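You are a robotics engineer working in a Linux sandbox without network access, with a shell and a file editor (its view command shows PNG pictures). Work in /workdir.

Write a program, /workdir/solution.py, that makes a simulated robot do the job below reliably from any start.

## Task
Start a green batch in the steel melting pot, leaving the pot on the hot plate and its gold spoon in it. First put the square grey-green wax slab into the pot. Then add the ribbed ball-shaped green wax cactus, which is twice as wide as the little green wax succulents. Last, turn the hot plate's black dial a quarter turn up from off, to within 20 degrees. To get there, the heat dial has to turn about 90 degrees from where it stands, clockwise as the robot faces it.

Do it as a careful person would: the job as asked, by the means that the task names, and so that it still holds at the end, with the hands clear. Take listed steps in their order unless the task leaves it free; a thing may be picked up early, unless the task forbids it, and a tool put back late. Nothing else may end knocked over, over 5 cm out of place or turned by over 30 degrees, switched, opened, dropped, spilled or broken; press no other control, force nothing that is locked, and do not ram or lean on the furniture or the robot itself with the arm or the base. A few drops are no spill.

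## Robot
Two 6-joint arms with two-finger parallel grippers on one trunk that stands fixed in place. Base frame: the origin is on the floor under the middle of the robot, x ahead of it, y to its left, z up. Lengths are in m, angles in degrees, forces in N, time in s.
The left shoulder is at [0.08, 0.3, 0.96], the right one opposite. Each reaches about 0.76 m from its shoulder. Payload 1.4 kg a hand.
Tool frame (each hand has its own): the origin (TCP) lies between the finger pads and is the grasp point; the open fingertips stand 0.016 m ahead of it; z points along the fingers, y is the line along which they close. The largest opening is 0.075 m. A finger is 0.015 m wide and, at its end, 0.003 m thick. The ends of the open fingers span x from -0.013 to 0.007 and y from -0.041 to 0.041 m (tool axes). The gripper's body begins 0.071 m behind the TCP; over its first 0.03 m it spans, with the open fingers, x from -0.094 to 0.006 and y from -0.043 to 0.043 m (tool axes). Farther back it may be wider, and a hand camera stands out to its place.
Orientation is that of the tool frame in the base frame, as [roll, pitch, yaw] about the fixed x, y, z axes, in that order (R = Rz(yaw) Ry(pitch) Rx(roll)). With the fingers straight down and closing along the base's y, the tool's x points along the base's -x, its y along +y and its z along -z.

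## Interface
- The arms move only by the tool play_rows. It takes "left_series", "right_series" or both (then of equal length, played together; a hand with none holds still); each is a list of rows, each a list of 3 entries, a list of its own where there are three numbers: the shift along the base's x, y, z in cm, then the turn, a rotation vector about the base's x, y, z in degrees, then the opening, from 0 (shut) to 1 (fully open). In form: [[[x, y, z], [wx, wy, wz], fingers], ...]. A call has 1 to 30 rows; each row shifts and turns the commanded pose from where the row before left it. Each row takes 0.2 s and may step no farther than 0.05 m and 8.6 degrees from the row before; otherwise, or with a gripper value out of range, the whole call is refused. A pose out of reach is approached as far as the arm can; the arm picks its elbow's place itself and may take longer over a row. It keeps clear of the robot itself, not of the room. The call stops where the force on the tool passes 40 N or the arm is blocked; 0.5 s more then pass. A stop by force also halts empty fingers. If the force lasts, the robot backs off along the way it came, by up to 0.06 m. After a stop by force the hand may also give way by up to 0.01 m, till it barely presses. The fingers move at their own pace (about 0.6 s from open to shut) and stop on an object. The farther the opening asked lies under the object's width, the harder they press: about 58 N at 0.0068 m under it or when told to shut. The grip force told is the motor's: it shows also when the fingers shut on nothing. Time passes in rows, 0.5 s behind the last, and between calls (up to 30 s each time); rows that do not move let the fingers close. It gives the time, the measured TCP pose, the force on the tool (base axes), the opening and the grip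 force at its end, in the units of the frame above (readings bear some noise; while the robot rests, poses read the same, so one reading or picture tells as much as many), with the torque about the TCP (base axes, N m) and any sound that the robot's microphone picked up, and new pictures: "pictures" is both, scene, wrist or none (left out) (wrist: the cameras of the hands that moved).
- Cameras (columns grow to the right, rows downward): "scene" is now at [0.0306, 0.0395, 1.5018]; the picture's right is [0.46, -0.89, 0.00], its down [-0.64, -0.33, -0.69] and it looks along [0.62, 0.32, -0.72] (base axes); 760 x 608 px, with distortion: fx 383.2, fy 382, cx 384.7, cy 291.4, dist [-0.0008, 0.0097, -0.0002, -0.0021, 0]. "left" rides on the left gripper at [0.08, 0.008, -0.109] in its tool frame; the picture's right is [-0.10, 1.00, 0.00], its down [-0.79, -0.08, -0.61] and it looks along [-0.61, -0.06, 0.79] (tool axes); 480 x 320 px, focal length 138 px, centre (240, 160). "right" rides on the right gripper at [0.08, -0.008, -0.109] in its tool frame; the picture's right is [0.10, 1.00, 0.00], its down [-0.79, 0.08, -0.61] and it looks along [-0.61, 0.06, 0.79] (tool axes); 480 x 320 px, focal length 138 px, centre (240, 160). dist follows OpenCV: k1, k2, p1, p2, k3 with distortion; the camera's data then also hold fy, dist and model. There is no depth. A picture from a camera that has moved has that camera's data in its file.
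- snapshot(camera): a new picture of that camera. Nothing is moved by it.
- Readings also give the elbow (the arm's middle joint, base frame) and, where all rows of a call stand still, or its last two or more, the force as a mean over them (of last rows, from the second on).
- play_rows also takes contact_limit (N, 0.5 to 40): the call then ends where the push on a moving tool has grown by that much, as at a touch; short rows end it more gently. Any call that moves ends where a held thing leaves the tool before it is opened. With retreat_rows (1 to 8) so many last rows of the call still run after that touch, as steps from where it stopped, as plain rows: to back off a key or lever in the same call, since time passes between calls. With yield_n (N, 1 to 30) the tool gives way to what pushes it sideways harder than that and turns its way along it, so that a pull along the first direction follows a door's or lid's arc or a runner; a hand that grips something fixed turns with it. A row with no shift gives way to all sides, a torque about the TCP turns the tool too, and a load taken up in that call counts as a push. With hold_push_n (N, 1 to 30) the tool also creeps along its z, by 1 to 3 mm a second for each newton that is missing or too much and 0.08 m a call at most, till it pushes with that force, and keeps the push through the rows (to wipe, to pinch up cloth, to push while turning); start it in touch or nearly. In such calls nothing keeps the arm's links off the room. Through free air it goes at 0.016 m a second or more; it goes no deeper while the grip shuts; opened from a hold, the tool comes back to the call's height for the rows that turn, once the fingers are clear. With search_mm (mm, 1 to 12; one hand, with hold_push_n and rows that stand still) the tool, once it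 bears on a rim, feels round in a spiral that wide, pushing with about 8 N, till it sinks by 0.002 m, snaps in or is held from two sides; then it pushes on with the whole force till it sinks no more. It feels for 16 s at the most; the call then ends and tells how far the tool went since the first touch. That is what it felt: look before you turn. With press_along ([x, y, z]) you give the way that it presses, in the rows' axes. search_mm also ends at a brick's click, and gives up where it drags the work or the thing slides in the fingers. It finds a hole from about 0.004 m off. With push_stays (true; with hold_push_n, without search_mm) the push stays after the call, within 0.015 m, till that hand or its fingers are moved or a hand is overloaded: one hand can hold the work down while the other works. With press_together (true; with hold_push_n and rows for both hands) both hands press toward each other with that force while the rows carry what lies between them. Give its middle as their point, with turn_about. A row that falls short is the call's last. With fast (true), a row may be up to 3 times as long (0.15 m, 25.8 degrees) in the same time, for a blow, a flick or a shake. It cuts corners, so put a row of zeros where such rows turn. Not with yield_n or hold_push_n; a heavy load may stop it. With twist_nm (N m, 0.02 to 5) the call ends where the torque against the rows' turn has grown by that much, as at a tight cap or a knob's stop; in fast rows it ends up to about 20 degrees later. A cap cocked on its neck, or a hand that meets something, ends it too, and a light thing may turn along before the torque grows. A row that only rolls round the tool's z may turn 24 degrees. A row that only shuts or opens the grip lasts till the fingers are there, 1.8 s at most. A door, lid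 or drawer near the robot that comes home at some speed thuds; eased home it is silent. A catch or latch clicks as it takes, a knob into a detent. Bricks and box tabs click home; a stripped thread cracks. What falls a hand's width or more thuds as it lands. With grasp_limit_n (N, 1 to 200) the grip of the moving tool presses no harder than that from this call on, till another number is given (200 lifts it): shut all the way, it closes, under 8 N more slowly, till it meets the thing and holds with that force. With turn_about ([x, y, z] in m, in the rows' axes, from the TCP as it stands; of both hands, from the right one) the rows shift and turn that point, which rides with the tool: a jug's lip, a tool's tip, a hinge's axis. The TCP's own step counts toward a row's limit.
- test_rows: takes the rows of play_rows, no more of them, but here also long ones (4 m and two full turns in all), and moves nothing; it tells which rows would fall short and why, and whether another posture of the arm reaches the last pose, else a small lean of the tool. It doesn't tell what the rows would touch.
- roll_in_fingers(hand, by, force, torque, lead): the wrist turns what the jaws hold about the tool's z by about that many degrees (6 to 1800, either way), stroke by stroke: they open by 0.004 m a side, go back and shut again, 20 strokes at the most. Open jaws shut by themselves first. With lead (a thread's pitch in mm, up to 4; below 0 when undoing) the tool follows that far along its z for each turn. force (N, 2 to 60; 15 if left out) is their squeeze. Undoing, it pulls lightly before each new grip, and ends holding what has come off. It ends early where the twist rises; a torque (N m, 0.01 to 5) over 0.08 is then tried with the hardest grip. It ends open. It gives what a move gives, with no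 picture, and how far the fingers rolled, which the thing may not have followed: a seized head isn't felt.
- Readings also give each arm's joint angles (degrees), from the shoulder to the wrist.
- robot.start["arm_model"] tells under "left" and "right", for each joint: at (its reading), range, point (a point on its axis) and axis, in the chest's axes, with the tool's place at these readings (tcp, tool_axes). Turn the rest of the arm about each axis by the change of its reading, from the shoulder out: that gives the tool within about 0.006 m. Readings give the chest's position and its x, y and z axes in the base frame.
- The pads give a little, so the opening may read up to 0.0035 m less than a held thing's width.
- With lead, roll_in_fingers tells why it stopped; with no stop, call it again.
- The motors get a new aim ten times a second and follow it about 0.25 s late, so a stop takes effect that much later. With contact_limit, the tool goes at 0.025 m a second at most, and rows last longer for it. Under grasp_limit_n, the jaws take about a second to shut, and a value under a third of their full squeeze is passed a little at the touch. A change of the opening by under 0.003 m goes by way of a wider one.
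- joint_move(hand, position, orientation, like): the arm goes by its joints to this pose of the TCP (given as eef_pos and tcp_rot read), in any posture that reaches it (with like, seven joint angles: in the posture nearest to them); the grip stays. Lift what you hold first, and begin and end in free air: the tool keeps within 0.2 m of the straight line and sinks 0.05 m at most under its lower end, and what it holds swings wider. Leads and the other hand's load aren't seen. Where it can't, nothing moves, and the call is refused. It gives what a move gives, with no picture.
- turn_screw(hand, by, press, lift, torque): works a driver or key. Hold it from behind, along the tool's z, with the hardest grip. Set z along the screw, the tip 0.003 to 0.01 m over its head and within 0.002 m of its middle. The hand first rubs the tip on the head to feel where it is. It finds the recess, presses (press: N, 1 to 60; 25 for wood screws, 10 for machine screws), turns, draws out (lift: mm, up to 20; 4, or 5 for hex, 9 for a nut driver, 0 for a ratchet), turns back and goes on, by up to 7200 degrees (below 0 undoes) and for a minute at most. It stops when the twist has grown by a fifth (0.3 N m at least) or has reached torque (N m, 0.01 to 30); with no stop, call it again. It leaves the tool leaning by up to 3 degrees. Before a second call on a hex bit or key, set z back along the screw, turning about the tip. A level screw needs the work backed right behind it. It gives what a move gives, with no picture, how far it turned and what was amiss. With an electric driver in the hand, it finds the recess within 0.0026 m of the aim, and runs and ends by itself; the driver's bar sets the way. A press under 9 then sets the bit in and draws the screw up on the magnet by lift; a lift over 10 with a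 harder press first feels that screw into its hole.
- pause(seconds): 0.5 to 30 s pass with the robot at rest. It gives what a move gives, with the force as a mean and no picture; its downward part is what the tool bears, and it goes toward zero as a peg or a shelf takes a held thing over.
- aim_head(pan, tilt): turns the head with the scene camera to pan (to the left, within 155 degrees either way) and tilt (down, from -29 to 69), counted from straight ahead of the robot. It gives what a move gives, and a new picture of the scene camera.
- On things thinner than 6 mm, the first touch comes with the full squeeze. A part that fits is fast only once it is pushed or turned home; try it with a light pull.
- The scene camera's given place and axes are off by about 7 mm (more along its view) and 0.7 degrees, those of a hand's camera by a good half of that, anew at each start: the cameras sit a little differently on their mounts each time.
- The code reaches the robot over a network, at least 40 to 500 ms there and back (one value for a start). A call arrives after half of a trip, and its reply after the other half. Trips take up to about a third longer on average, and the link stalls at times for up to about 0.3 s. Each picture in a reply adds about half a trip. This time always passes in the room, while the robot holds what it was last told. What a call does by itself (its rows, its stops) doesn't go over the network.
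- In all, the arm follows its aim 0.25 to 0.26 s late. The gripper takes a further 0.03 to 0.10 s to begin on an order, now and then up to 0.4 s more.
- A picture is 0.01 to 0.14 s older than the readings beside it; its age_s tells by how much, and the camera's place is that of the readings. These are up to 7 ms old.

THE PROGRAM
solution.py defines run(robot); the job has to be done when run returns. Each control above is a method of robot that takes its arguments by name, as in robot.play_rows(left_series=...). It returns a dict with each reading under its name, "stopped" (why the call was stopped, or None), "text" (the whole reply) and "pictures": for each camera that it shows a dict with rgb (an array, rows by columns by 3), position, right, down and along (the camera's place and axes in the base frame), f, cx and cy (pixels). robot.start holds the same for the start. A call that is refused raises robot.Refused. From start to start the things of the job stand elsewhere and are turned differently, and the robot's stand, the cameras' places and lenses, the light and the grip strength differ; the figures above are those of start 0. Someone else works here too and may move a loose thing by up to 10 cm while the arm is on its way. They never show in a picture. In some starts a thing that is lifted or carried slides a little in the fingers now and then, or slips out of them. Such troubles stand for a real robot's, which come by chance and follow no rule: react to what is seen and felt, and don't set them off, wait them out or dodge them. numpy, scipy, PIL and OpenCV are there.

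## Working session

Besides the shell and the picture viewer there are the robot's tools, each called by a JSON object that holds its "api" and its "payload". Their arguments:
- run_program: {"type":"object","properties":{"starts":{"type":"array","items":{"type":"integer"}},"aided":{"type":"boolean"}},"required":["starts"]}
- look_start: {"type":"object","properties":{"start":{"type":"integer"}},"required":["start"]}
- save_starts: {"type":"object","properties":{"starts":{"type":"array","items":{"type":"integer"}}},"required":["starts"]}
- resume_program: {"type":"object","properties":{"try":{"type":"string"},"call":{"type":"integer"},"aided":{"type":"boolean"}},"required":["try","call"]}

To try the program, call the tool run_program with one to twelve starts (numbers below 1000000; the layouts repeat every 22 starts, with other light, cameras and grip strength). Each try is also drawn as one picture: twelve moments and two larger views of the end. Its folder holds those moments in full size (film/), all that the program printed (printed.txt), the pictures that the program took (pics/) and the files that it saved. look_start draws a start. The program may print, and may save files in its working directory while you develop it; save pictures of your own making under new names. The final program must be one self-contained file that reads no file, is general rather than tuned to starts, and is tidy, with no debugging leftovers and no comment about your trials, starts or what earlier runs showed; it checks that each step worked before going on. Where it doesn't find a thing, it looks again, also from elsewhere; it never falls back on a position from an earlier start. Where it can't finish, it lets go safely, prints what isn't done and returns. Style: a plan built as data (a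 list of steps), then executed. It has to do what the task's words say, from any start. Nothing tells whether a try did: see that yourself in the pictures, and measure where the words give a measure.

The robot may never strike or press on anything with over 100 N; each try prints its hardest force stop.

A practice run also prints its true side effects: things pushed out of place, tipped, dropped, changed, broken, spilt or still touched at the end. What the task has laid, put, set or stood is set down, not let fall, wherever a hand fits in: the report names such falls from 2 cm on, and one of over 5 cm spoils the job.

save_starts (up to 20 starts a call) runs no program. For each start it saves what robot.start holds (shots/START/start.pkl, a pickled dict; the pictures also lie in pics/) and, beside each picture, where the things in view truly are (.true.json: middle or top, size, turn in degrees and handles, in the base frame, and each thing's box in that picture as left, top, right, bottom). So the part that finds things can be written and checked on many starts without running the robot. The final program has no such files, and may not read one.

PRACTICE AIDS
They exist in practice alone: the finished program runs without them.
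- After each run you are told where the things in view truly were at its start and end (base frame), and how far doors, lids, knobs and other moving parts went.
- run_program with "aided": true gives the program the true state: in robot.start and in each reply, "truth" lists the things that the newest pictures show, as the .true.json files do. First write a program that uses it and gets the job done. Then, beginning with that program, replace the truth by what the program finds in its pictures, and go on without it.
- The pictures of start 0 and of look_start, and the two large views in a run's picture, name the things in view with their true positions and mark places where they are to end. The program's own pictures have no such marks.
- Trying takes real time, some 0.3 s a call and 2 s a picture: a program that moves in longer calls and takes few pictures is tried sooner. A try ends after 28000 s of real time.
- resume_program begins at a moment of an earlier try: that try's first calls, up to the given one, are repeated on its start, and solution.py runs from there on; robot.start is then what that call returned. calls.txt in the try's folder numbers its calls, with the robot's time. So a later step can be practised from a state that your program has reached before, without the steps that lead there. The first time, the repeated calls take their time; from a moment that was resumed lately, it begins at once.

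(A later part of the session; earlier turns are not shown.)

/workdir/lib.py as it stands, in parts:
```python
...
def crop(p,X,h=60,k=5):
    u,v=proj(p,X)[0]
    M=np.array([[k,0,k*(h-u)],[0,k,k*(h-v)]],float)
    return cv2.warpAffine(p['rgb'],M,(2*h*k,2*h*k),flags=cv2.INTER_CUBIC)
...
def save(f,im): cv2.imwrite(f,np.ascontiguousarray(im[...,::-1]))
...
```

View /tmp/a.png

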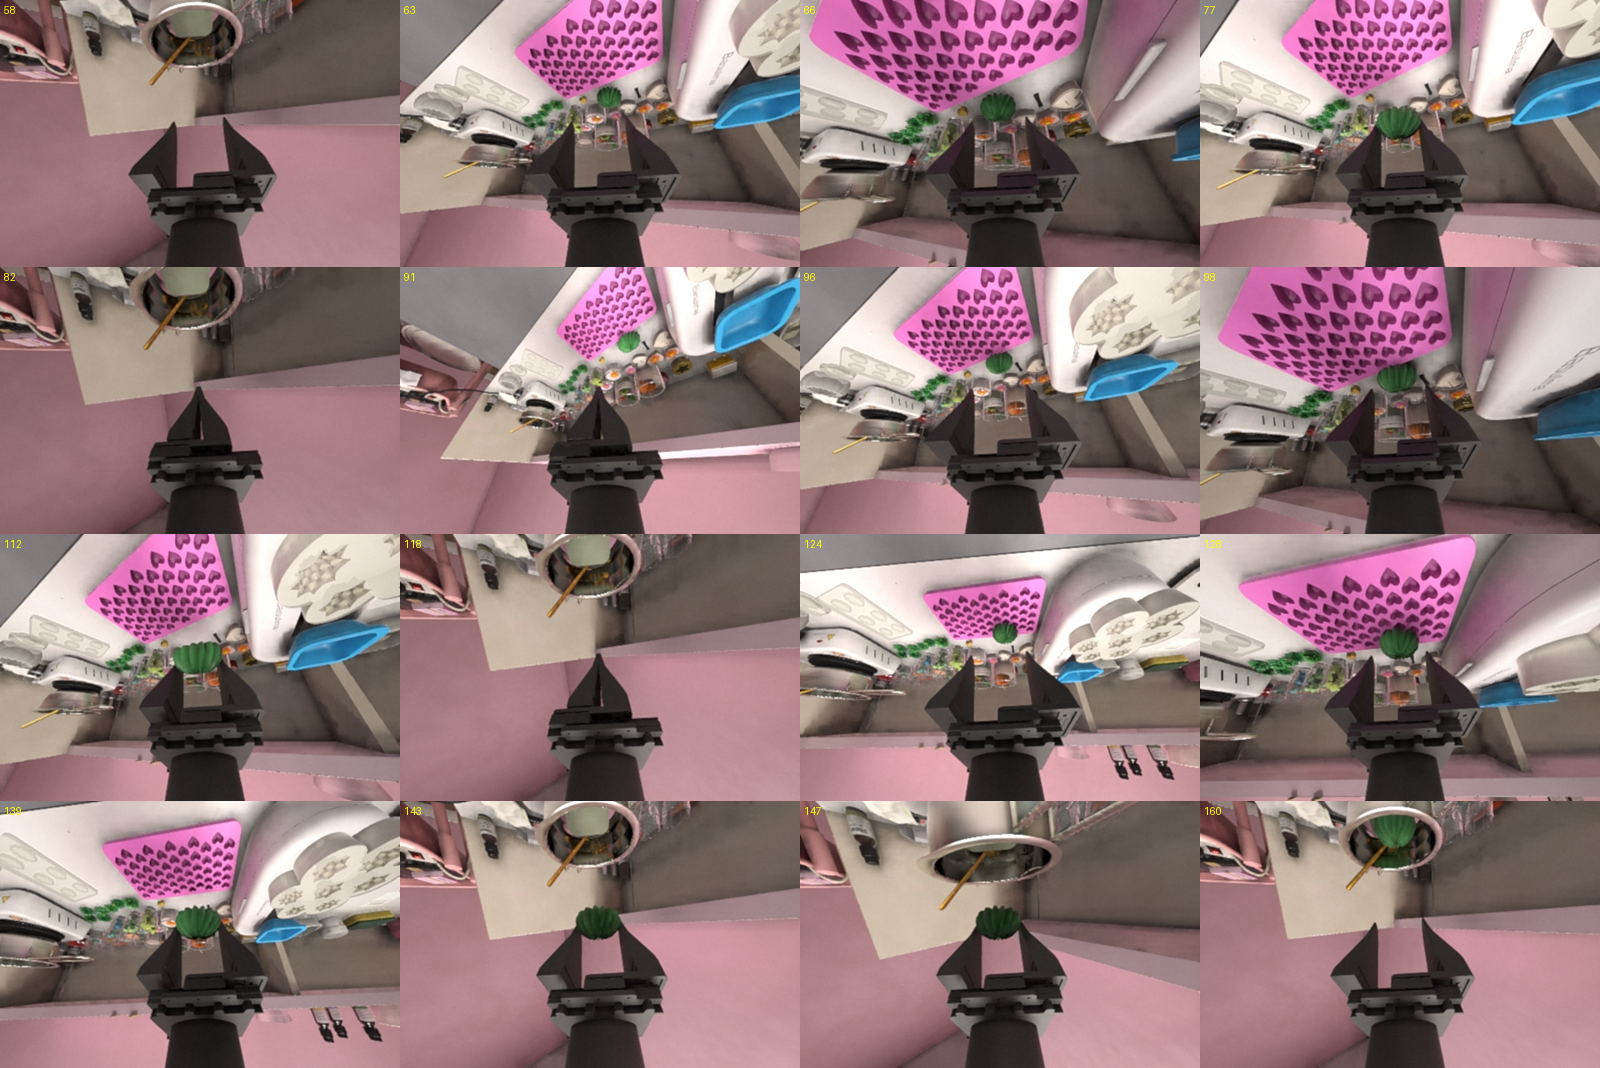

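{"api": "run_program", "payload": {"starts": [2211,2212,2213,2214,2215,2216,2217,2218,2219,2220,2221]}}

```text
start 2211: the program ran to its end; ended at 207 s after 117 calls; force stops 0; side effects: none; picture: runs/028_start2211/film.png
truly, at the start (base frame, m): grey-green wax slab middle [0.403, 0.12, 0.759], turned -45.0 degrees; steel melting pot middle [0.62, 0.248, 0.849], turned -43.0 degrees; green wax cactus middle [0.405, 0.483, 0.764], turned -37.0 degrees; heat dial middle [0.61, 0.138, 0.778], turned to 0.0 degrees (shut 0.0, open 252.0); lime wax heart middle [0.466, 0.419, 0.81], turned -156.0 degrees; flat daisy mould middle [0.484, 0.256, 0.755], turned -32.0 degrees; lime wax heart middle [0.479, 0.415, 0.803], turned 122.0 degrees; rose-shaped wax succulent middle [0.473, 0.378, 0.759], turned -45.0 degrees; pointed wax succulent middle [0.495, 0.356, 0.758], turned -45.0 degrees; lime wax heart middle [0.478, 0.435, 0.808], turned 72.0 degrees; tulip glass of lime hearts middle [0.478, 0.423, 0.777], turned 6.0 degrees; pink heart mould middle [0.336, 0.419, 0.756], turned -42.0 degrees; plump-leaved wax succulent middle [0.526, 0.346, 0.757], turned -45.0 degrees; ochre wax heart middle [0.437, 0.435, 0.754], turned 155.0 degrees; tulip glass of sage hearts middle [0.521, 0.397, 0.777], turned -11.0 degrees; bead-leaved wax succulent middle [0.55, 0.33, 0.757], turned -45.0 degrees
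truly, at the end (base frame, m): grey-green wax slab middle [0.645, 0.222, 0.829], turned -17.0 degrees; steel melting pot middle [0.62, 0.248, 0.849], turned -42.0 degrees; green wax cactus middle [0.638, 0.221, 0.853], turned -71.0 degrees; heat dial middle [0.61, 0.138, 0.778], turned to 93.3 degrees (shut 0.0, open 252.0); gloves box middle [0.52, -0.422, 0.752], turned -34.0 degrees; white tissue middle [0.551, -0.167, 0.794], its own corners [[0.514, -0.192, 0.772], [0.547, -0.209, 0.779], [0.594, -0.146, 0.784], [0.564, -0.136, 0.763]], 47% lying open; dye chips box middle [0.561, -0.459, 0.791], turned -56.0 degrees; power strip middle [0.619, -0.23, 0.767], turned -62.0 degrees; cotton wicks box middle [0.614, -0.239, 0.737], turned -37.0 degrees; hot plate plug middle [0.64, -0.205, 0.794], turned -62.0 degrees; steel weighing dish middle [0.371, 0.739, 1.01], turned -45.0 degrees; scrap of wrapping film middle [0.616, -0.15, 0.763], turned -38.0 degrees; seven-cup succulent mould middle [0.194, 0.529, 0.836], turned -35.0 degrees; red power switch middle [0.674, -0.201, 0.785], turned to 11.0 degrees (shut -11.0, open 11.0); blue silicone tub middle [0.271, 0.617, 0.838], turned -45.0 degrees; tool case lid middle [0.246, 0.564, 0.815], turned to -0.0 degrees (shut 0.0, open 100.0)
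truly, parts that move: heat dial turns from 0 (shut) to 252 (open) degrees: 0 at the start, 0 to 93.3 on the way, 93.3 at the end; red power switch turns from -11 (shut) to 11 (open) degrees: 11 at the start, 11 to 11 on the way, 11 at the end; tool case lid turns from 0 (shut) to 100 (open) degrees: -0 at the start, -0 to -0 on the way, -0 at the end
Done.

start 2212: the program ran to its end; ended at 207 s after 151 calls; force stops 0; side effects: none; picture: runs/028_start2212/film.png
truly, at the start (base frame, m): grey-green wax slab middle [0.509, 0.085, 0.759], turned -45.0 degrees; steel melting pot middle [0.726, 0.212, 0.849], turned -43.0 degrees; green wax cactus middle [0.511, 0.448, 0.764], turned -37.0 degrees; heat dial middle [0.716, 0.103, 0.778], turned to 0.0 degrees (shut 0.0, open 252.0); pink heart mould middle [0.442, 0.384, 0.756], turned -42.0 degrees; seven-cup succulent mould middle [0.3, 0.494, 0.836], turned -35.0 degrees; rose-shaped wax succulent middle [0.579, 0.342, 0.759], turned -45.0 degrees; tulip glass of lime hearts middle [0.584, 0.387, 0.777], turned 6.0 degrees; sage wax heart middle [0.616, 0.359, 0.803], turned 144.0 degrees; pointed wax succulent middle [0.601, 0.321, 0.758], turned -45.0 degrees; tool case lid middle [0.352, 0.529, 0.815], turned to -0.0 degrees (shut 0.0, open 100.0); flat daisy mould middle [0.59, 0.221, 0.755], turned -32.0 degrees; orange daisy glass candle middle [0.569, 0.436, 0.771], turned -45.0 degrees; black plastic spacer middle [0.484, 0.502, 0.753], turned -129.0 degrees; white tool case middle [0.352, 0.529, 0.778], turned -45.0 degrees; tulip glass of sage hearts middle [0.627, 0.362, 0.777], turned -11.0 degrees
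truly, at the end (base frame, m): grey-green wax slab middle [0.748, 0.189, 0.837], turned -23.0 degrees; steel melting pot middle [0.726, 0.212, 0.849], turned -43.0 degrees; green wax cactus middle [0.732, 0.195, 0.856], turned -78.0 degrees; heat dial middle [0.716, 0.103, 0.778], turned to 90.1 degrees (shut 0.0, open 252.0); white tissue middle [0.657, -0.203, 0.794], its own corners [[0.62, -0.227, 0.772], [0.653, -0.244, 0.779], [0.7, -0.181, 0.784], [0.67, -0.171, 0.763]], 47% lying open; seven-cup succulent mould middle [0.3, 0.494, 0.836], turned -35.0 degrees; gloves box middle [0.626, -0.457, 0.752], turned -34.0 degrees; steel weighing dish middle [0.477, 0.704, 1.01], turned -45.0 degrees; blue silicone tub middle [0.377, 0.582, 0.838], turned -45.0 degrees; tool case lid middle [0.352, 0.529, 0.815], turned to -0.0 degrees (shut 0.0, open 100.0); dye chips box middle [0.667, -0.495, 0.791], turned -56.0 degrees; power strip middle [0.725, -0.266, 0.767], turned -62.0 degrees; cotton wicks box middle [0.72, -0.274, 0.737], turned -37.0 degrees; hot plate plug middle [0.746, -0.241, 0.794], turned -62.0 degrees; kitchen scale tare button middle [0.19, 0.572, 0.769], slid to -0.0 (shut 0.0, open 0.002); white tool case middle [0.352, 0.529, 0.778], turned -45.0 degrees
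truly, parts that move: heat dial turns from 0 (shut) to 252 (open) degrees: 0 at the start, 0 to 90.1 on the way, 90.1 at the end; tool case lid turns from 0 (shut) to 100 (open) degrees: -0 at the start, -0 to -0 on the way, -0 at the end; kitchen scale tare button slides from 0 (shut) to 2 (open) mm: -0 at the start, -0 to -0 on the way, -0 at the end
Done.

start 2213: the program ran to its end; ended at 216 s after 140 calls; force stops 0; side effects: none; picture: runs/028_start2213/film.png
truly, at the start (base frame, m): grey-green wax slab middle [0.474, 0.12, 0.759], turned -45.0 degrees; steel melting pot middle [0.691, 0.248, 0.849], turned -43.0 degrees; green wax cactus middle [0.476, 0.483, 0.764], turned -37.0 degrees; heat dial middle [0.68, 0.138, 0.778], turned to 0.0 degrees (shut 0.0, open 252.0); pink heart mould middle [0.407, 0.419, 0.756], turned -42.0 degrees; flat daisy mould middle [0.554, 0.256, 0.755], turned -32.0 degrees; rose-shaped wax succulent middle [0.544, 0.378, 0.759], turned -45.0 degrees; ochre wax heart middle [0.508, 0.435, 0.754], turned 155.0 degrees; pointed wax succulent middle [0.566, 0.356, 0.758], turned -45.0 degrees; tulip glass of lime hearts middle [0.548, 0.423, 0.777], turned 6.0 degrees; plump-leaved wax succulent middle [0.597, 0.346, 0.757], turned -45.0 degrees; tulip glass of sage hearts middle [0.592, 0.397, 0.777], turned -11.0 degrees; orange daisy glass candle middle [0.534, 0.472, 0.771], turned -45.0 degrees; small flower mould middle [0.578, 0.178, 0.756], turned -20.0 degrees; bead-leaved wax succulent middle [0.621, 0.33, 0.757], turned -45.0 degrees; gloves box middle [0.591, -0.422, 0.752], turned -34.0 degrees
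truly, at the end (base frame, m): steel melting pot middle [0.691, 0.248, 0.849], turned -43.0 degrees; green wax cactus middle [0.713, 0.224, 0.853], turned -73.0 degrees; heat dial middle [0.68, 0.138, 0.778], turned to 88.7 degrees (shut 0.0, open 252.0); gloves box middle [0.591, -0.422, 0.752], turned -34.0 degrees; white tissue middle [0.621, -0.167, 0.794], its own corners [[0.585, -0.192, 0.772], [0.617, -0.209, 0.779], [0.664, -0.146, 0.784], [0.634, -0.136, 0.763]], 47% lying open; seven-cup succulent mould middle [0.264, 0.529, 0.836], turned -35.0 degrees; dye chips box middle [0.631, -0.459, 0.791], turned -56.0 degrees; tool case lid middle [0.317, 0.564, 0.815], turned to -0.0 degrees (shut 0.0, open 100.0); steel weighing dish middle [0.442, 0.739, 1.01], turned -45.0 degrees; blue silicone tub middle [0.342, 0.617, 0.838], turned -45.0 degrees; power strip middle [0.69, -0.23, 0.767], turned -62.0 degrees; cotton wicks box middle [0.684, -0.239, 0.737], turned -37.0 degrees; hot plate plug middle [0.711, -0.205, 0.794], turned -62.0 degrees; white tool case middle [0.317, 0.564, 0.778], turned -45.0 degrees; red power switch middle [0.745, -0.201, 0.785], turned to 11.0 degrees (shut -11.0, open 11.0); kitchen scale tare button middle [0.155, 0.607, 0.769], slid to -0.0 (shut 0.0, open 0.002)
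truly, parts that move: heat dial turns from 0 (shut) to 252 (open) degrees: 0 at the start, 0 to 88.7 on the way, 88.7 at the end; tool case lid turns from 0 (shut) to 100 (open) degrees: -0 at the start, -0 to -0 on the way, -0 at the end; red power switch turns from -11 (shut) to 11 (open) degrees: 11 at the start, 11 to 11 on the way, 11 at the end; kitchen scale tare button slides from 0 (shut) to 2 (open) mm: -0 at the start, -0 to -0 on the way, -0 at the end
Done.

start 2214: the program ran to its end; ended at 187 s after 127 calls; force stops 0; side effects: none; picture: runs/028_start2214/film.png
truly, at the start (base frame, m): grey-green wax slab middle [0.378, 0.103, 0.759], turned 60.0 degrees; steel melting pot middle [0.621, 0.236, 0.849], turned 27.0 degrees; green wax cactus middle [0.405, 0.483, 0.764], turned -37.0 degrees; heat dial middle [0.61, 0.138, 0.778], turned to 0.0 degrees (shut 0.0, open 252.0); lime wax heart middle [0.466, 0.419, 0.81], turned -156.0 degrees; lime wax heart middle [0.479, 0.415, 0.803], turned 122.0 degrees; flat daisy mould middle [0.484, 0.256, 0.755], turned -32.0 degrees; rose-shaped wax succulent middle [0.473, 0.378, 0.759], turned -45.0 degrees; pointed wax succulent middle [0.495, 0.356, 0.758], turned -45.0 degrees; lime wax heart middle [0.478, 0.435, 0.808], turned 72.0 degrees; tulip glass of lime hearts middle [0.478, 0.423, 0.777], turned 6.0 degrees; pink heart mould middle [0.336, 0.419, 0.756], turned -42.0 degrees; plump-leaved wax succulent middle [0.526, 0.346, 0.757], turned -45.0 degrees; ochre wax heart middle [0.437, 0.435, 0.754], turned 155.0 degrees; tulip glass of sage hearts middle [0.521, 0.397, 0.777], turned -11.0 degrees; bead-leaved wax succulent middle [0.55, 0.33, 0.757], turned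 -45.0 degrees
truly, at the end (base frame, m): grey-green wax slab middle [0.645, 0.253, 0.839], turned 109.0 degrees; steel melting pot middle [0.621, 0.236, 0.849], turned 27.0 degrees; green wax cactus middle [0.634, 0.241, 0.858], turned -88.0 degrees; heat dial middle [0.61, 0.138, 0.778], turned to 95.6 degrees (shut 0.0, open 252.0); gloves box middle [0.52, -0.422, 0.752], turned -34.0 degrees; white tissue middle [0.551, -0.167, 0.794], its own corners [[0.514, -0.192, 0.772], [0.547, -0.209, 0.779], [0.594, -0.146, 0.784], [0.564, -0.136, 0.763]], 47% lying open; dye chips box middle [0.561, -0.459, 0.791], turned -56.0 degrees; power strip middle [0.619, -0.23, 0.767], turned -62.0 degrees; cotton wicks box middle [0.614, -0.239, 0.737], turned -37.0 degrees; hot plate plug middle [0.64, -0.205, 0.794], turned -62.0 degrees; scrap of wrapping film middle [0.616, -0.15, 0.763], turned -38.0 degrees; seven-cup succulent mould middle [0.194, 0.529, 0.836], turned -35.0 degrees; red power switch middle [0.674, -0.201, 0.785], turned to 11.0 degrees (shut -11.0, open 11.0); blue silicone tub middle [0.271, 0.617, 0.838], turned -45.0 degrees; tool case lid middle [0.246, 0.564, 0.815], turned to -0.0 degrees (shut 0.0, open 100.0); mica box middle [0.733, -0.276, 0.8], turned -24.0 degrees
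truly, parts that move: heat dial turns from 0 (shut) to 252 (open) degrees: 0 at the start, 0 to 95.6 on the way, 95.6 at the end; red power switch turns from -11 (shut) to 11 (open) degrees: 11 at the start, 11 to 11 on the way, 11 at the end; tool case lid turns from 0 (shut) to 100 (open) degrees: -0 at the start, -0 to -0 on the way, -0 at the end
Done.

start 2215: the program ran to its end; ended at 279 s after 157 calls; force stops 0; side effects: none; picture: runs/028_start2215/film.png
truly, at the start (base frame, m): grey-green wax slab middle [0.509, 0.085, 0.759], turned -45.0 degrees; steel melting pot middle [0.726, 0.212, 0.849], turned -43.0 degrees; green wax cactus middle [0.511, 0.448, 0.764], turned -37.0 degrees; heat dial middle [0.716, 0.103, 0.778], turned to 0.0 degrees (shut 0.0, open 252.0); pink heart mould middle [0.442, 0.384, 0.756], turned -42.0 degrees; seven-cup succulent mould middle [0.3, 0.494, 0.836], turned -35.0 degrees; rose-shaped wax succulent middle [0.579, 0.342, 0.759], turned -45.0 degrees; tulip glass of lime hearts middle [0.584, 0.387, 0.777], turned 6.0 degrees; tool case lid middle [0.352, 0.529, 0.815], turned to -0.0 degrees (shut 0.0, open 100.0); pointed wax succulent middle [0.601, 0.321, 0.758], turned -45.0 degrees; flat daisy mould middle [0.59, 0.221, 0.755], turned -32.0 degrees; black plastic spacer middle [0.484, 0.502, 0.753], turned -129.0 degrees; white tool case middle [0.352, 0.529, 0.778], turned -45.0 degrees; tulip glass of sage hearts middle [0.627, 0.362, 0.777], turned -11.0 degrees; plain white heart tealight middle [0.461, 0.527, 0.764], turned -45.0 degrees; plain white heart tealight middle [0.523, 0.503, 0.764], turned -45.0 degrees
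truly, at the end (base frame, m): grey-green wax slab middle [0.751, 0.186, 0.829], turned -12.0 degrees; steel melting pot middle [0.726, 0.212, 0.849], turned -42.0 degrees; green wax cactus middle [0.761, 0.197, 0.853], turned -54.0 degrees; heat dial middle [0.716, 0.103, 0.778], turned to 86.7 degrees (shut 0.0, open 252.0); white tissue middle [0.657, -0.203, 0.794], its own corners [[0.62, -0.227, 0.772], [0.653, -0.244, 0.779], [0.7, -0.181, 0.784], [0.67, -0.171, 0.763]], 47% lying open; vanilla oil bottle middle [0.389, 0.757, 1.018], turned -135.0 degrees; gloves box middle [0.626, -0.457, 0.752], turned -34.0 degrees; seven-cup succulent mould middle [0.3, 0.494, 0.836], turned -35.0 degrees; steel weighing dish middle [0.477, 0.704, 1.01], turned -45.0 degrees; blue silicone tub middle [0.377, 0.582, 0.838], turned -45.0 degrees; dye chips box middle [0.667, -0.495, 0.791], turned -56.0 degrees; tool case lid middle [0.352, 0.529, 0.815], turned to -0.0 degrees (shut 0.0, open 100.0); power strip middle [0.725, -0.266, 0.767], turned -62.0 degrees; cotton wicks box middle [0.72, -0.274, 0.737], turned -37.0 degrees; hot plate plug middle [0.746, -0.241, 0.794], turned -62.0 degrees; kitchen scale tare button middle [0.19, 0.572, 0.769], slid to -0.0 (shut 0.0, open 0.002)
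truly, parts that move: heat dial turns from 0 (shut) to 252 (open) degrees: 0 at the start, 0 to 86.7 on the way, 86.7 at the end; tool case lid turns from 0 (shut) to 100 (open) degrees: -0 at the start, -0 to -0 on the way, -0 at the end; kitchen scale tare button slides from 0 (shut) to 2 (open) mm: -0 at the start, -0 to -0 on the way, -0 at the end
Done.

start 2216: the program ran to its end; ended at 181 s after 123 calls; force stops 0; side effects: none; picture: runs/028_start2216/film.png
truly, at the start (base frame, m): grey-green wax slab middle [0.325, 0.054, 0.759], turned 147.0 degrees; steel melting pot middle [0.634, 0.236, 0.849], turned -5.0 degrees; green wax cactus middle [0.405, 0.483, 0.764], turned -37.0 degrees; heat dial middle [0.61, 0.138, 0.778], turned to 0.0 degrees (shut 0.0, open 252.0); lime wax heart middle [0.466, 0.419, 0.81], turned -156.0 degrees; flat daisy mould middle [0.484, 0.256, 0.755], turned -32.0 degrees; lime wax heart middle [0.479, 0.415, 0.803], turned 122.0 degrees; rose-shaped wax succulent middle [0.473, 0.378, 0.759], turned -45.0 degrees; pointed wax succulent middle [0.495, 0.356, 0.758], turned -45.0 degrees; lime wax heart middle [0.478, 0.435, 0.808], turned 72.0 degrees; tulip glass of lime hearts middle [0.478, 0.423, 0.777], turned 6.0 degrees; plump-leaved wax succulent middle [0.526, 0.346, 0.757], turned -45.0 degrees; pink heart mould middle [0.336, 0.419, 0.756], turned -42.0 degrees; ochre wax heart middle [0.437, 0.435, 0.754], turned 155.0 degrees; tulip glass of sage hearts middle [0.521, 0.397, 0.777], turned -11.0 degrees; bead-leaved wax succulent middle [0.55, 0.33, 0.757], turned -45.0 degrees
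truly, at the end (base frame, m): grey-green wax slab middle [0.666, 0.23, 0.834], turned -162.0 degrees; steel melting pot middle [0.633, 0.234, 0.849], turned -3.0 degrees; green wax cactus middle [0.66, 0.221, 0.856], turned -36.0 degrees; heat dial middle [0.61, 0.138, 0.778], turned to 87.4 degrees (shut 0.0, open 252.0); gloves box middle [0.52, -0.422, 0.752], turned -34.0 degrees; white tissue middle [0.551, -0.167, 0.794], its own corners [[0.514, -0.192, 0.772], [0.547, -0.209, 0.779], [0.594, -0.146, 0.784], [0.564, -0.136, 0.763]], 47% lying open; dye chips box middle [0.561, -0.459, 0.791], turned -56.0 degrees; power strip middle [0.619, -0.23, 0.767], turned -62.0 degrees; cotton wicks box middle [0.614, -0.239, 0.737], turned -37.0 degrees; hot plate plug middle [0.64, -0.205, 0.794], turned -62.0 degrees; steel weighing dish middle [0.371, 0.739, 1.01], turned -45.0 degrees; seven-cup succulent mould middle [0.194, 0.529, 0.836], turned -35.0 degrees; scrap of wrapping film middle [0.616, -0.15, 0.763], turned -38.0 degrees; blue silicone tub middle [0.271, 0.617, 0.838], turned -45.0 degrees; tool case lid middle [0.246, 0.564, 0.815], turned to -0.0 degrees (shut 0.0, open 100.0); red power switch middle [0.674, -0.201, 0.785], turned to 11.0 degrees (shut -11.0, open 11.0)
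truly, parts that move: heat dial turns from 0 (shut) to 252 (open) degrees: 0 at the start, 0 to 87.4 on the way, 87.4 at the end; red power switch turns from -11 (shut) to 11 (open) degrees: 11 at the start, 11 to 11 on the way, 11 at the end; tool case lid turns from 0 (shut) to 100 (open) degrees: -0 at the start, -0 to -0 on the way, -0 at the end
Done.

start 2217: the program ran to its end; ended at 196 s after 120 calls; force stops 0; side effects: none; picture: runs/028_start2217/film.png
truly, at the start (base frame, m): grey-green wax slab middle [0.381, 0.185, 0.759], turned 169.0 degrees; steel melting pot middle [0.667, 0.345, 0.849], turned -1.0 degrees; green wax cactus middle [0.44, 0.589, 0.764], turned -37.0 degrees; heat dial middle [0.645, 0.244, 0.778], turned to 0.0 degrees (shut 0.0, open 252.0); flat daisy mould middle [0.519, 0.362, 0.755], turned -32.0 degrees; small flower mould middle [0.543, 0.284, 0.756], turned -20.0 degrees; gloves box middle [0.555, -0.316, 0.752], turned -34.0 degrees; dye chips box middle [0.596, -0.353, 0.791], turned -56.0 degrees; cactus mould middle [0.584, 0.247, 0.769], turned -45.0 degrees; pointed wax succulent middle [0.531, 0.462, 0.758], turned -45.0 degrees; rose-shaped wax succulent middle [0.508, 0.484, 0.759], turned -45.0 degrees; lime wax heart middle [0.501, 0.526, 0.81], turned -156.0 degrees; plump-leaved wax succulent middle [0.562, 0.452, 0.757], turned -45.0 degrees; sage wax heart middle [0.546, 0.501, 0.803], turned 144.0 degrees; lime wax heart middle [0.514, 0.521, 0.803], turned 122.0 degrees; pink heart mould middle [0.371, 0.525, 0.756], turned -42.0 degrees
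truly, at the end (base frame, m): grey-green wax slab middle [0.698, 0.344, 0.841], turned 170.0 degrees; steel melting pot middle [0.667, 0.345, 0.849], turned -1.0 degrees; green wax cactus middle [0.68, 0.35, 0.857], turned -87.0 degrees; heat dial middle [0.645, 0.244, 0.778], turned to 92.7 degrees (shut 0.0, open 252.0); gloves box middle [0.555, -0.316, 0.752], turned -34.0 degrees; dye chips box middle [0.596, -0.353, 0.791], turned -56.0 degrees; white tissue middle [0.586, -0.061, 0.794], its own corners [[0.549, -0.086, 0.772], [0.582, -0.103, 0.779], [0.629, -0.04, 0.784], [0.599, -0.03, 0.763]], 47% lying open; seven-cup succulent mould middle [0.229, 0.635, 0.836], turned -35.0 degrees; power strip middle [0.654, -0.124, 0.767], turned -62.0 degrees; cotton wicks box middle [0.649, -0.133, 0.737], turned -37.0 degrees; hot plate plug middle [0.675, -0.099, 0.794], turned -62.0 degrees; blue pen cap middle [0.472, -0.327, 0.538], turned -98.0 degrees; tool case lid middle [0.282, 0.67, 0.815], turned to -0.0 degrees (shut 0.0, open 100.0); red pen cap middle [0.536, -0.272, 0.538], turned 120.0 degrees; blue silicone tub middle [0.306, 0.723, 0.838], turned -45.0 degrees; scrap of wrapping film middle [0.652, -0.044, 0.763], turned -38.0 degrees
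truly, parts that move: heat dial turns from 0 (shut) to 252 (open) degrees: 0 at the start, 0 to 92.7 on the way, 92.7 at the end; tool case lid turns from 0 (shut) to 100 (open) degrees: -0 at the start, -0 to -0 on the way, -0 at the end
Done.

start 2218: the program ran to its end; ended at 221 s after 172 calls; force stops 0; side effects: grey-green wax slab was let fall 2 cm into its place; picture: runs/028_start2218/film.png
truly, at the start (base frame, m): grey-green wax slab middle [0.509, 0.085, 0.759], turned -45.0 degrees; steel melting pot middle [0.726, 0.212, 0.849], turned -43.0 degrees; green wax cactus middle [0.511, 0.448, 0.764], turned -37.0 degrees; heat dial middle [0.716, 0.103, 0.778], turned to 0.0 degrees (shut 0.0, open 252.0); pink heart mould middle [0.442, 0.384, 0.756], turned -42.0 degrees; seven-cup succulent mould middle [0.3, 0.494, 0.836], turned -35.0 degrees; rose-shaped wax succulent middle [0.579, 0.342, 0.759], turned -45.0 degrees; tulip glass of lime hearts middle [0.584, 0.387, 0.777], turned 6.0 degrees; tool case lid middle [0.352, 0.529, 0.815], turned to -0.0 degrees (shut 0.0, open 100.0); pointed wax succulent middle [0.601, 0.321, 0.758], turned -45.0 degrees; flat daisy mould middle [0.59, 0.221, 0.755], turned -32.0 degrees; orange daisy glass candle middle [0.569, 0.436, 0.771], turned -45.0 degrees; black plastic spacer middle [0.484, 0.502, 0.753], turned -129.0 degrees; white tool case middle [0.352, 0.529, 0.778], turned -45.0 degrees; tulip glass of sage hearts middle [0.627, 0.362, 0.777], turned -11.0 degrees; plump-leaved wax succulent middle [0.632, 0.31, 0.757], turned -45.0 degrees
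truly, at the end (base frame, m): grey-green wax slab middle [0.748, 0.186, 0.834], turned -10.0 degrees; steel melting pot middle [0.726, 0.212, 0.849], turned -43.0 degrees; green wax cactus middle [0.745, 0.196, 0.856], turned -77.0 degrees; heat dial middle [0.715, 0.103, 0.778], turned to 88.8 degrees (shut 0.0, open 252.0); white tissue middle [0.657, -0.203, 0.794], its own corners [[0.62, -0.227, 0.772], [0.653, -0.244, 0.779], [0.7, -0.181, 0.784], [0.67, -0.171, 0.763]], 47% lying open; seven-cup succulent mould middle [0.3, 0.494, 0.836], turned -35.0 degrees; gloves box middle [0.626, -0.457, 0.752], turned -34.0 degrees; steel weighing dish middle [0.477, 0.704, 1.01], turned -45.0 degrees; blue silicone tub middle [0.377, 0.582, 0.838], turned -45.0 degrees; tool case lid middle [0.352, 0.529, 0.815], turned to -0.0 degrees (shut 0.0, open 100.0); dye chips box middle [0.667, -0.495, 0.791], turned -56.0 degrees; power strip middle [0.725, -0.266, 0.767], turned -62.0 degrees; cotton wicks box middle [0.72, -0.274, 0.737], turned -37.0 degrees; hot plate plug middle [0.746, -0.241, 0.794], turned -62.0 degrees; kitchen scale tare button middle [0.19, 0.572, 0.769], slid to -0.0 (shut 0.0, open 0.002); white tool case middle [0.352, 0.529, 0.778], turned -45.0 degrees
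truly, parts that move: heat dial turns from 0 (shut) to 252 (open) degrees: 0 at the start, 0 to 88.8 on the way, 88.8 at the end; tool case lid turns from 0 (shut) to 100 (open) degrees: -0 at the start, -0 to -0 on the way, -0 at the end; kitchen scale tare button slides from 0 (shut) to 2 (open) mm: -0 at the start, -0 to -0 on the way, -0 at the end
Done.

start 2219: the program ran to its end; ended at 194 s after 136 calls; force stops 0; side effects: none; picture: runs/028_start2219/film.png
truly, at the start (base frame, m): grey-green wax slab middle [0.334, 0.233, 0.759], turned -50.0 degrees; steel melting pot middle [0.681, 0.329, 0.849], turned -51.0 degrees; green wax cactus middle [0.44, 0.589, 0.764], turned -37.0 degrees; heat dial middle [0.645, 0.244, 0.778], turned to 0.0 degrees (shut 0.0, open 252.0); flat daisy mould middle [0.519, 0.362, 0.755], turned -32.0 degrees; small flower mould middle [0.543, 0.284, 0.756], turned -20.0 degrees; gloves box middle [0.555, -0.316, 0.752], turned -34.0 degrees; dye chips box middle [0.596, -0.353, 0.791], turned -56.0 degrees; cactus mould middle [0.584, 0.247, 0.769], turned -45.0 degrees; pointed wax succulent middle [0.531, 0.462, 0.758], turned -45.0 degrees; rose-shaped wax succulent middle [0.508, 0.484, 0.759], turned -45.0 degrees; plump-leaved wax succulent middle [0.562, 0.452, 0.757], turned -45.0 degrees; lime wax heart middle [0.501, 0.526, 0.81], turned -156.0 degrees; sage wax heart middle [0.546, 0.501, 0.803], turned 144.0 degrees; lime wax heart middle [0.514, 0.521, 0.803], turned 122.0 degrees; pink heart mould middle [0.371, 0.525, 0.756], turned -42.0 degrees
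truly, at the end (base frame, m): steel melting pot middle [0.682, 0.33, 0.849], turned -52.0 degrees; green wax cactus middle [0.705, 0.297, 0.853], turned -64.0 degrees; heat dial middle [0.645, 0.244, 0.778], turned to 89.2 degrees (shut 0.0, open 252.0); gloves box middle [0.555, -0.316, 0.752], turned -34.0 degrees; dye chips box middle [0.596, -0.353, 0.791], turned -56.0 degrees; seven-cup succulent mould middle [0.229, 0.635, 0.836], turned -35.0 degrees; white tissue middle [0.586, -0.061, 0.794], its own corners [[0.549, -0.086, 0.772], [0.582, -0.103, 0.779], [0.629, -0.04, 0.784], [0.599, -0.03, 0.763]], 47% lying open; power strip middle [0.654, -0.124, 0.767], turned -62.0 degrees; cotton wicks box middle [0.649, -0.133, 0.737], turned -37.0 degrees; tool case lid middle [0.282, 0.67, 0.815], turned to -0.0 degrees (shut 0.0, open 100.0); hot plate plug middle [0.675, -0.099, 0.794], turned -62.0 degrees; blue silicone tub middle [0.306, 0.723, 0.838], turned -45.0 degrees; red pen cap middle [0.536, -0.272, 0.538], turned 120.0 degrees; white tool case middle [0.281, 0.67, 0.778], turned -45.0 degrees; pink heart mould middle [0.371, 0.525, 0.756], turned -42.0 degrees; steel weighing dish middle [0.407, 0.845, 1.01], turned -45.0 degrees
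truly, parts that move: heat dial turns from 0 (shut) to 252 (open) degrees: 0 at the start, 0 to 89.2 on the way, 89.2 at the end; tool case lid turns from 0 (shut) to 100 (open) degrees: -0 at the start, -0 to -0 on the way, -0 at the end
Done.

start 2220: the program ran to its end; ended at 167 s after 120 calls; force stops 0; side effects: none; picture: runs/028_start2220/film.png
truly, at the start (base frame, m): grey-green wax slab middle [0.438, 0.156, 0.759], turned -45.0 degrees; steel melting pot middle [0.656, 0.283, 0.849], turned -43.0 degrees; green wax cactus middle [0.44, 0.518, 0.764], turned -37.0 degrees; heat dial middle [0.645, 0.173, 0.778], turned to 0.0 degrees (shut 0.0, open 252.0); flat daisy mould middle [0.519, 0.291, 0.755], turned -32.0 degrees; lime wax heart middle [0.501, 0.455, 0.81], turned -156.0 degrees; rose-shaped wax succulent middle [0.508, 0.413, 0.759], turned -45.0 degrees; pink heart mould middle [0.371, 0.455, 0.756], turned -42.0 degrees; pointed wax succulent middle [0.531, 0.391, 0.758], turned -45.0 degrees; small flower mould middle [0.543, 0.213, 0.756], turned -20.0 degrees; lime wax heart middle [0.513, 0.471, 0.808], turned 72.0 degrees; tulip glass of lime hearts middle [0.513, 0.458, 0.777], turned 6.0 degrees; plump-leaved wax succulent middle [0.562, 0.381, 0.757], turned -45.0 degrees; gloves box middle [0.555, -0.386, 0.752], turned -34.0 degrees; ochre wax heart middle [0.472, 0.47, 0.754], turned 155.0 degrees; bead-leaved wax succulent middle [0.586, 0.365, 0.757], turned -45.0 degrees
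truly, at the end (base frame, m): grey-green wax slab middle [0.681, 0.257, 0.829], turned -17.0 degrees; steel melting pot middle [0.656, 0.283, 0.849], turned -43.0 degrees; green wax cactus middle [0.684, 0.255, 0.853], turned -66.0 degrees; heat dial middle [0.645, 0.173, 0.778], turned to 87.4 degrees (shut 0.0, open 252.0); gloves box middle [0.555, -0.386, 0.752], turned -34.0 degrees; dye chips box middle [0.596, -0.424, 0.791], turned -56.0 degrees; white tissue middle [0.586, -0.132, 0.794], its own corners [[0.549, -0.156, 0.772], [0.582, -0.174, 0.779], [0.629, -0.11, 0.784], [0.599, -0.101, 0.763]], 47% lying open; seven-cup succulent mould middle [0.229, 0.564, 0.836], turned -35.0 degrees; power strip middle [0.654, -0.195, 0.767], turned -62.0 degrees; cotton wicks box middle [0.649, -0.204, 0.737], turned -37.0 degrees; tool case lid middle [0.282, 0.6, 0.815], turned to -0.0 degrees (shut 0.0, open 100.0); hot plate plug middle [0.675, -0.17, 0.794], turned -62.0 degrees; blue silicone tub middle [0.306, 0.653, 0.838], turned -45.0 degrees; steel weighing dish middle [0.407, 0.774, 1.01], turned -45.0 degrees; scrap of wrapping film middle [0.652, -0.115, 0.763], turned -38.0 degrees; red power switch middle [0.709, -0.166, 0.785], turned to 11.0 degrees (shut -11.0, open 11.0)
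truly, parts that move: heat dial turns from 0 (shut) to 252 (open) degrees: 0 at the start, 0 to 87.4 on the way, 87.4 at the end; tool case lid turns from 0 (shut) to 100 (open) degrees: -0 at the start, -0 to -0 on the way, -0 at the end; red power switch turns from -11 (shut) to 11 (open) degrees: 11 at the start, 11 to 11 on the way, 11 at the end
Done.

start 2221: the program ran to its end; ended at 230 s after 152 calls; force stops 0; side effects: none; picture: runs/028_start2221/film.png
truly, at the start (base frame, m): grey-green wax slab middle [0.474, 0.12, 0.759], turned -45.0 degrees; steel melting pot middle [0.691, 0.248, 0.849], turned -43.0 degrees; green wax cactus middle [0.476, 0.483, 0.764], turned -37.0 degrees; heat dial middle [0.68, 0.138, 0.778], turned to 0.0 degrees (shut 0.0, open 252.0); pink heart mould middle [0.407, 0.419, 0.756], turned -42.0 degrees; flat daisy mould middle [0.554, 0.256, 0.755], turned -32.0 degrees; rose-shaped wax succulent middle [0.544, 0.378, 0.759], turned -45.0 degrees; ochre wax heart middle [0.508, 0.435, 0.754], turned 155.0 degrees; pointed wax succulent middle [0.566, 0.356, 0.758], turned -45.0 degrees; tulip glass of lime hearts middle [0.548, 0.423, 0.777], turned 6.0 degrees; plump-leaved wax succulent middle [0.597, 0.346, 0.757], turned -45.0 degrees; orange daisy glass candle middle [0.534, 0.472, 0.771], turned -45.0 degrees; small flower mould middle [0.578, 0.178, 0.756], turned -20.0 degrees; bead-leaved wax succulent middle [0.621, 0.33, 0.757], turned -45.0 degrees; gloves box middle [0.591, -0.422, 0.752], turned -34.0 degrees; seven-cup succulent mould middle [0.264, 0.529, 0.836], turned -35.0 degrees
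truly, at the end (base frame, m): steel melting pot middle [0.69, 0.247, 0.849], turned -41.0 degrees; green wax cactus middle [0.719, 0.222, 0.853], turned -65.0 degrees; heat dial middle [0.68, 0.138, 0.778], turned to 85.0 degrees (shut 0.0, open 252.0); gloves box middle [0.591, -0.422, 0.752], turned -34.0 degrees; white tissue middle [0.621, -0.167, 0.794], its own corners [[0.585, -0.192, 0.772], [0.617, -0.209, 0.779], [0.664, -0.146, 0.784], [0.634, -0.136, 0.763]], 47% lying open; seven-cup succulent mould middle [0.264, 0.529, 0.836], turned -35.0 degrees; dye chips box middle [0.631, -0.459, 0.791], turned -56.0 degrees; tool case lid middle [0.317, 0.564, 0.815], turned to -0.0 degrees (shut 0.0, open 100.0); blue silicone tub middle [0.342, 0.617, 0.838], turned -45.0 degrees; steel weighing dish middle [0.442, 0.739, 1.01], turned -45.0 degrees; power strip middle [0.69, -0.23, 0.767], turned -62.0 degrees; cotton wicks box middle [0.684, -0.239, 0.737], turned -37.0 degrees; hot plate plug middle [0.711, -0.205, 0.794], turned -62.0 degrees; white tool case middle [0.317, 0.564, 0.778], turned -45.0 degrees; kitchen scale tare button middle [0.155, 0.607, 0.769], slid to -0.0 (shut 0.0, open 0.002); red power switch middle [0.745, -0.201, 0.785], turned to 11.0 degrees (shut -11.0, open 11.0)
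truly, parts that move: heat dial turns from 0 (shut) to 252 (open) degrees: 0 at the start, 0 to 85 on the way, 85 at the end; tool case lid turns from 0 (shut) to 100 (open) degrees: -0 at the start, -0 to -0 on the way, -0 at the end; kitchen scale tare button slides from 0 (shut) to 2 (open) mm: -0 at the start, -0 to -0 on the way, -0 at the end; red power switch turns from -11 (shut) to 11 (open) degrees: 11 at the start, 11 to 11 on the way, 11 at the end
Done.
```

```bash
cd /workdir && cat > /tmp/cmp.py <<'E'
import glob,os,json,numpy as np
from PIL import Image, ImageDraw
runs=sorted(glob.glob('runs/027_start*')+glob.glob('runs/028_start*'))
held=[];pots=[]
for r in runs:
    fs=sorted(glob.glob(r+'/pics/*_left.png'))
    prev=False; lastheld=None
    for k,f in enumerate(fs):
        a=np.asarray(Image.open(f).convert('RGB')).astype(float)
        c=a[115:175,200:280]
        g=((np.log(c[...,1]+8)-np.log(c[...,0]+8)>0.2)&(np.log(c[...,1]+8)-np.log(c[...,2]+8)>0.15)).sum()
        h=g>1250
        if h and not prev: held.append((r,f))
        if h: lastheld=k
        prev=h
    pots.append((r,fs[lastheld+1]))
def sheet(items,box,S,cols,out):
    w,h=(box[2]-box[0])*S,(box[3]-box[1])*S
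    s=Image.new('RGB',(cols*w,-(-len(items)//cols)*h))
    for k,(r,f) in enumerate(items):
        im=Image.open(f).convert('RGB').crop(box).resize((w,h),Image.BICUBIC)
        ImageDraw.Draw(im).text((3,3),r[-4:]+' '+os.path.basename(f)[:3],fill=(255,255,0))
        s.paste(im,((k%cols)*w,(k//cols)*h))
    s.save(out)
sheet(held,(195,112,280,192),3,6,'/tmp/a.png')
sheet(pots,(150,0,320,125),2,5,'/tmp/b.png')
print(len(held),len(pots))
E
python /tmp/cmp.py
```

```text
24 22
```

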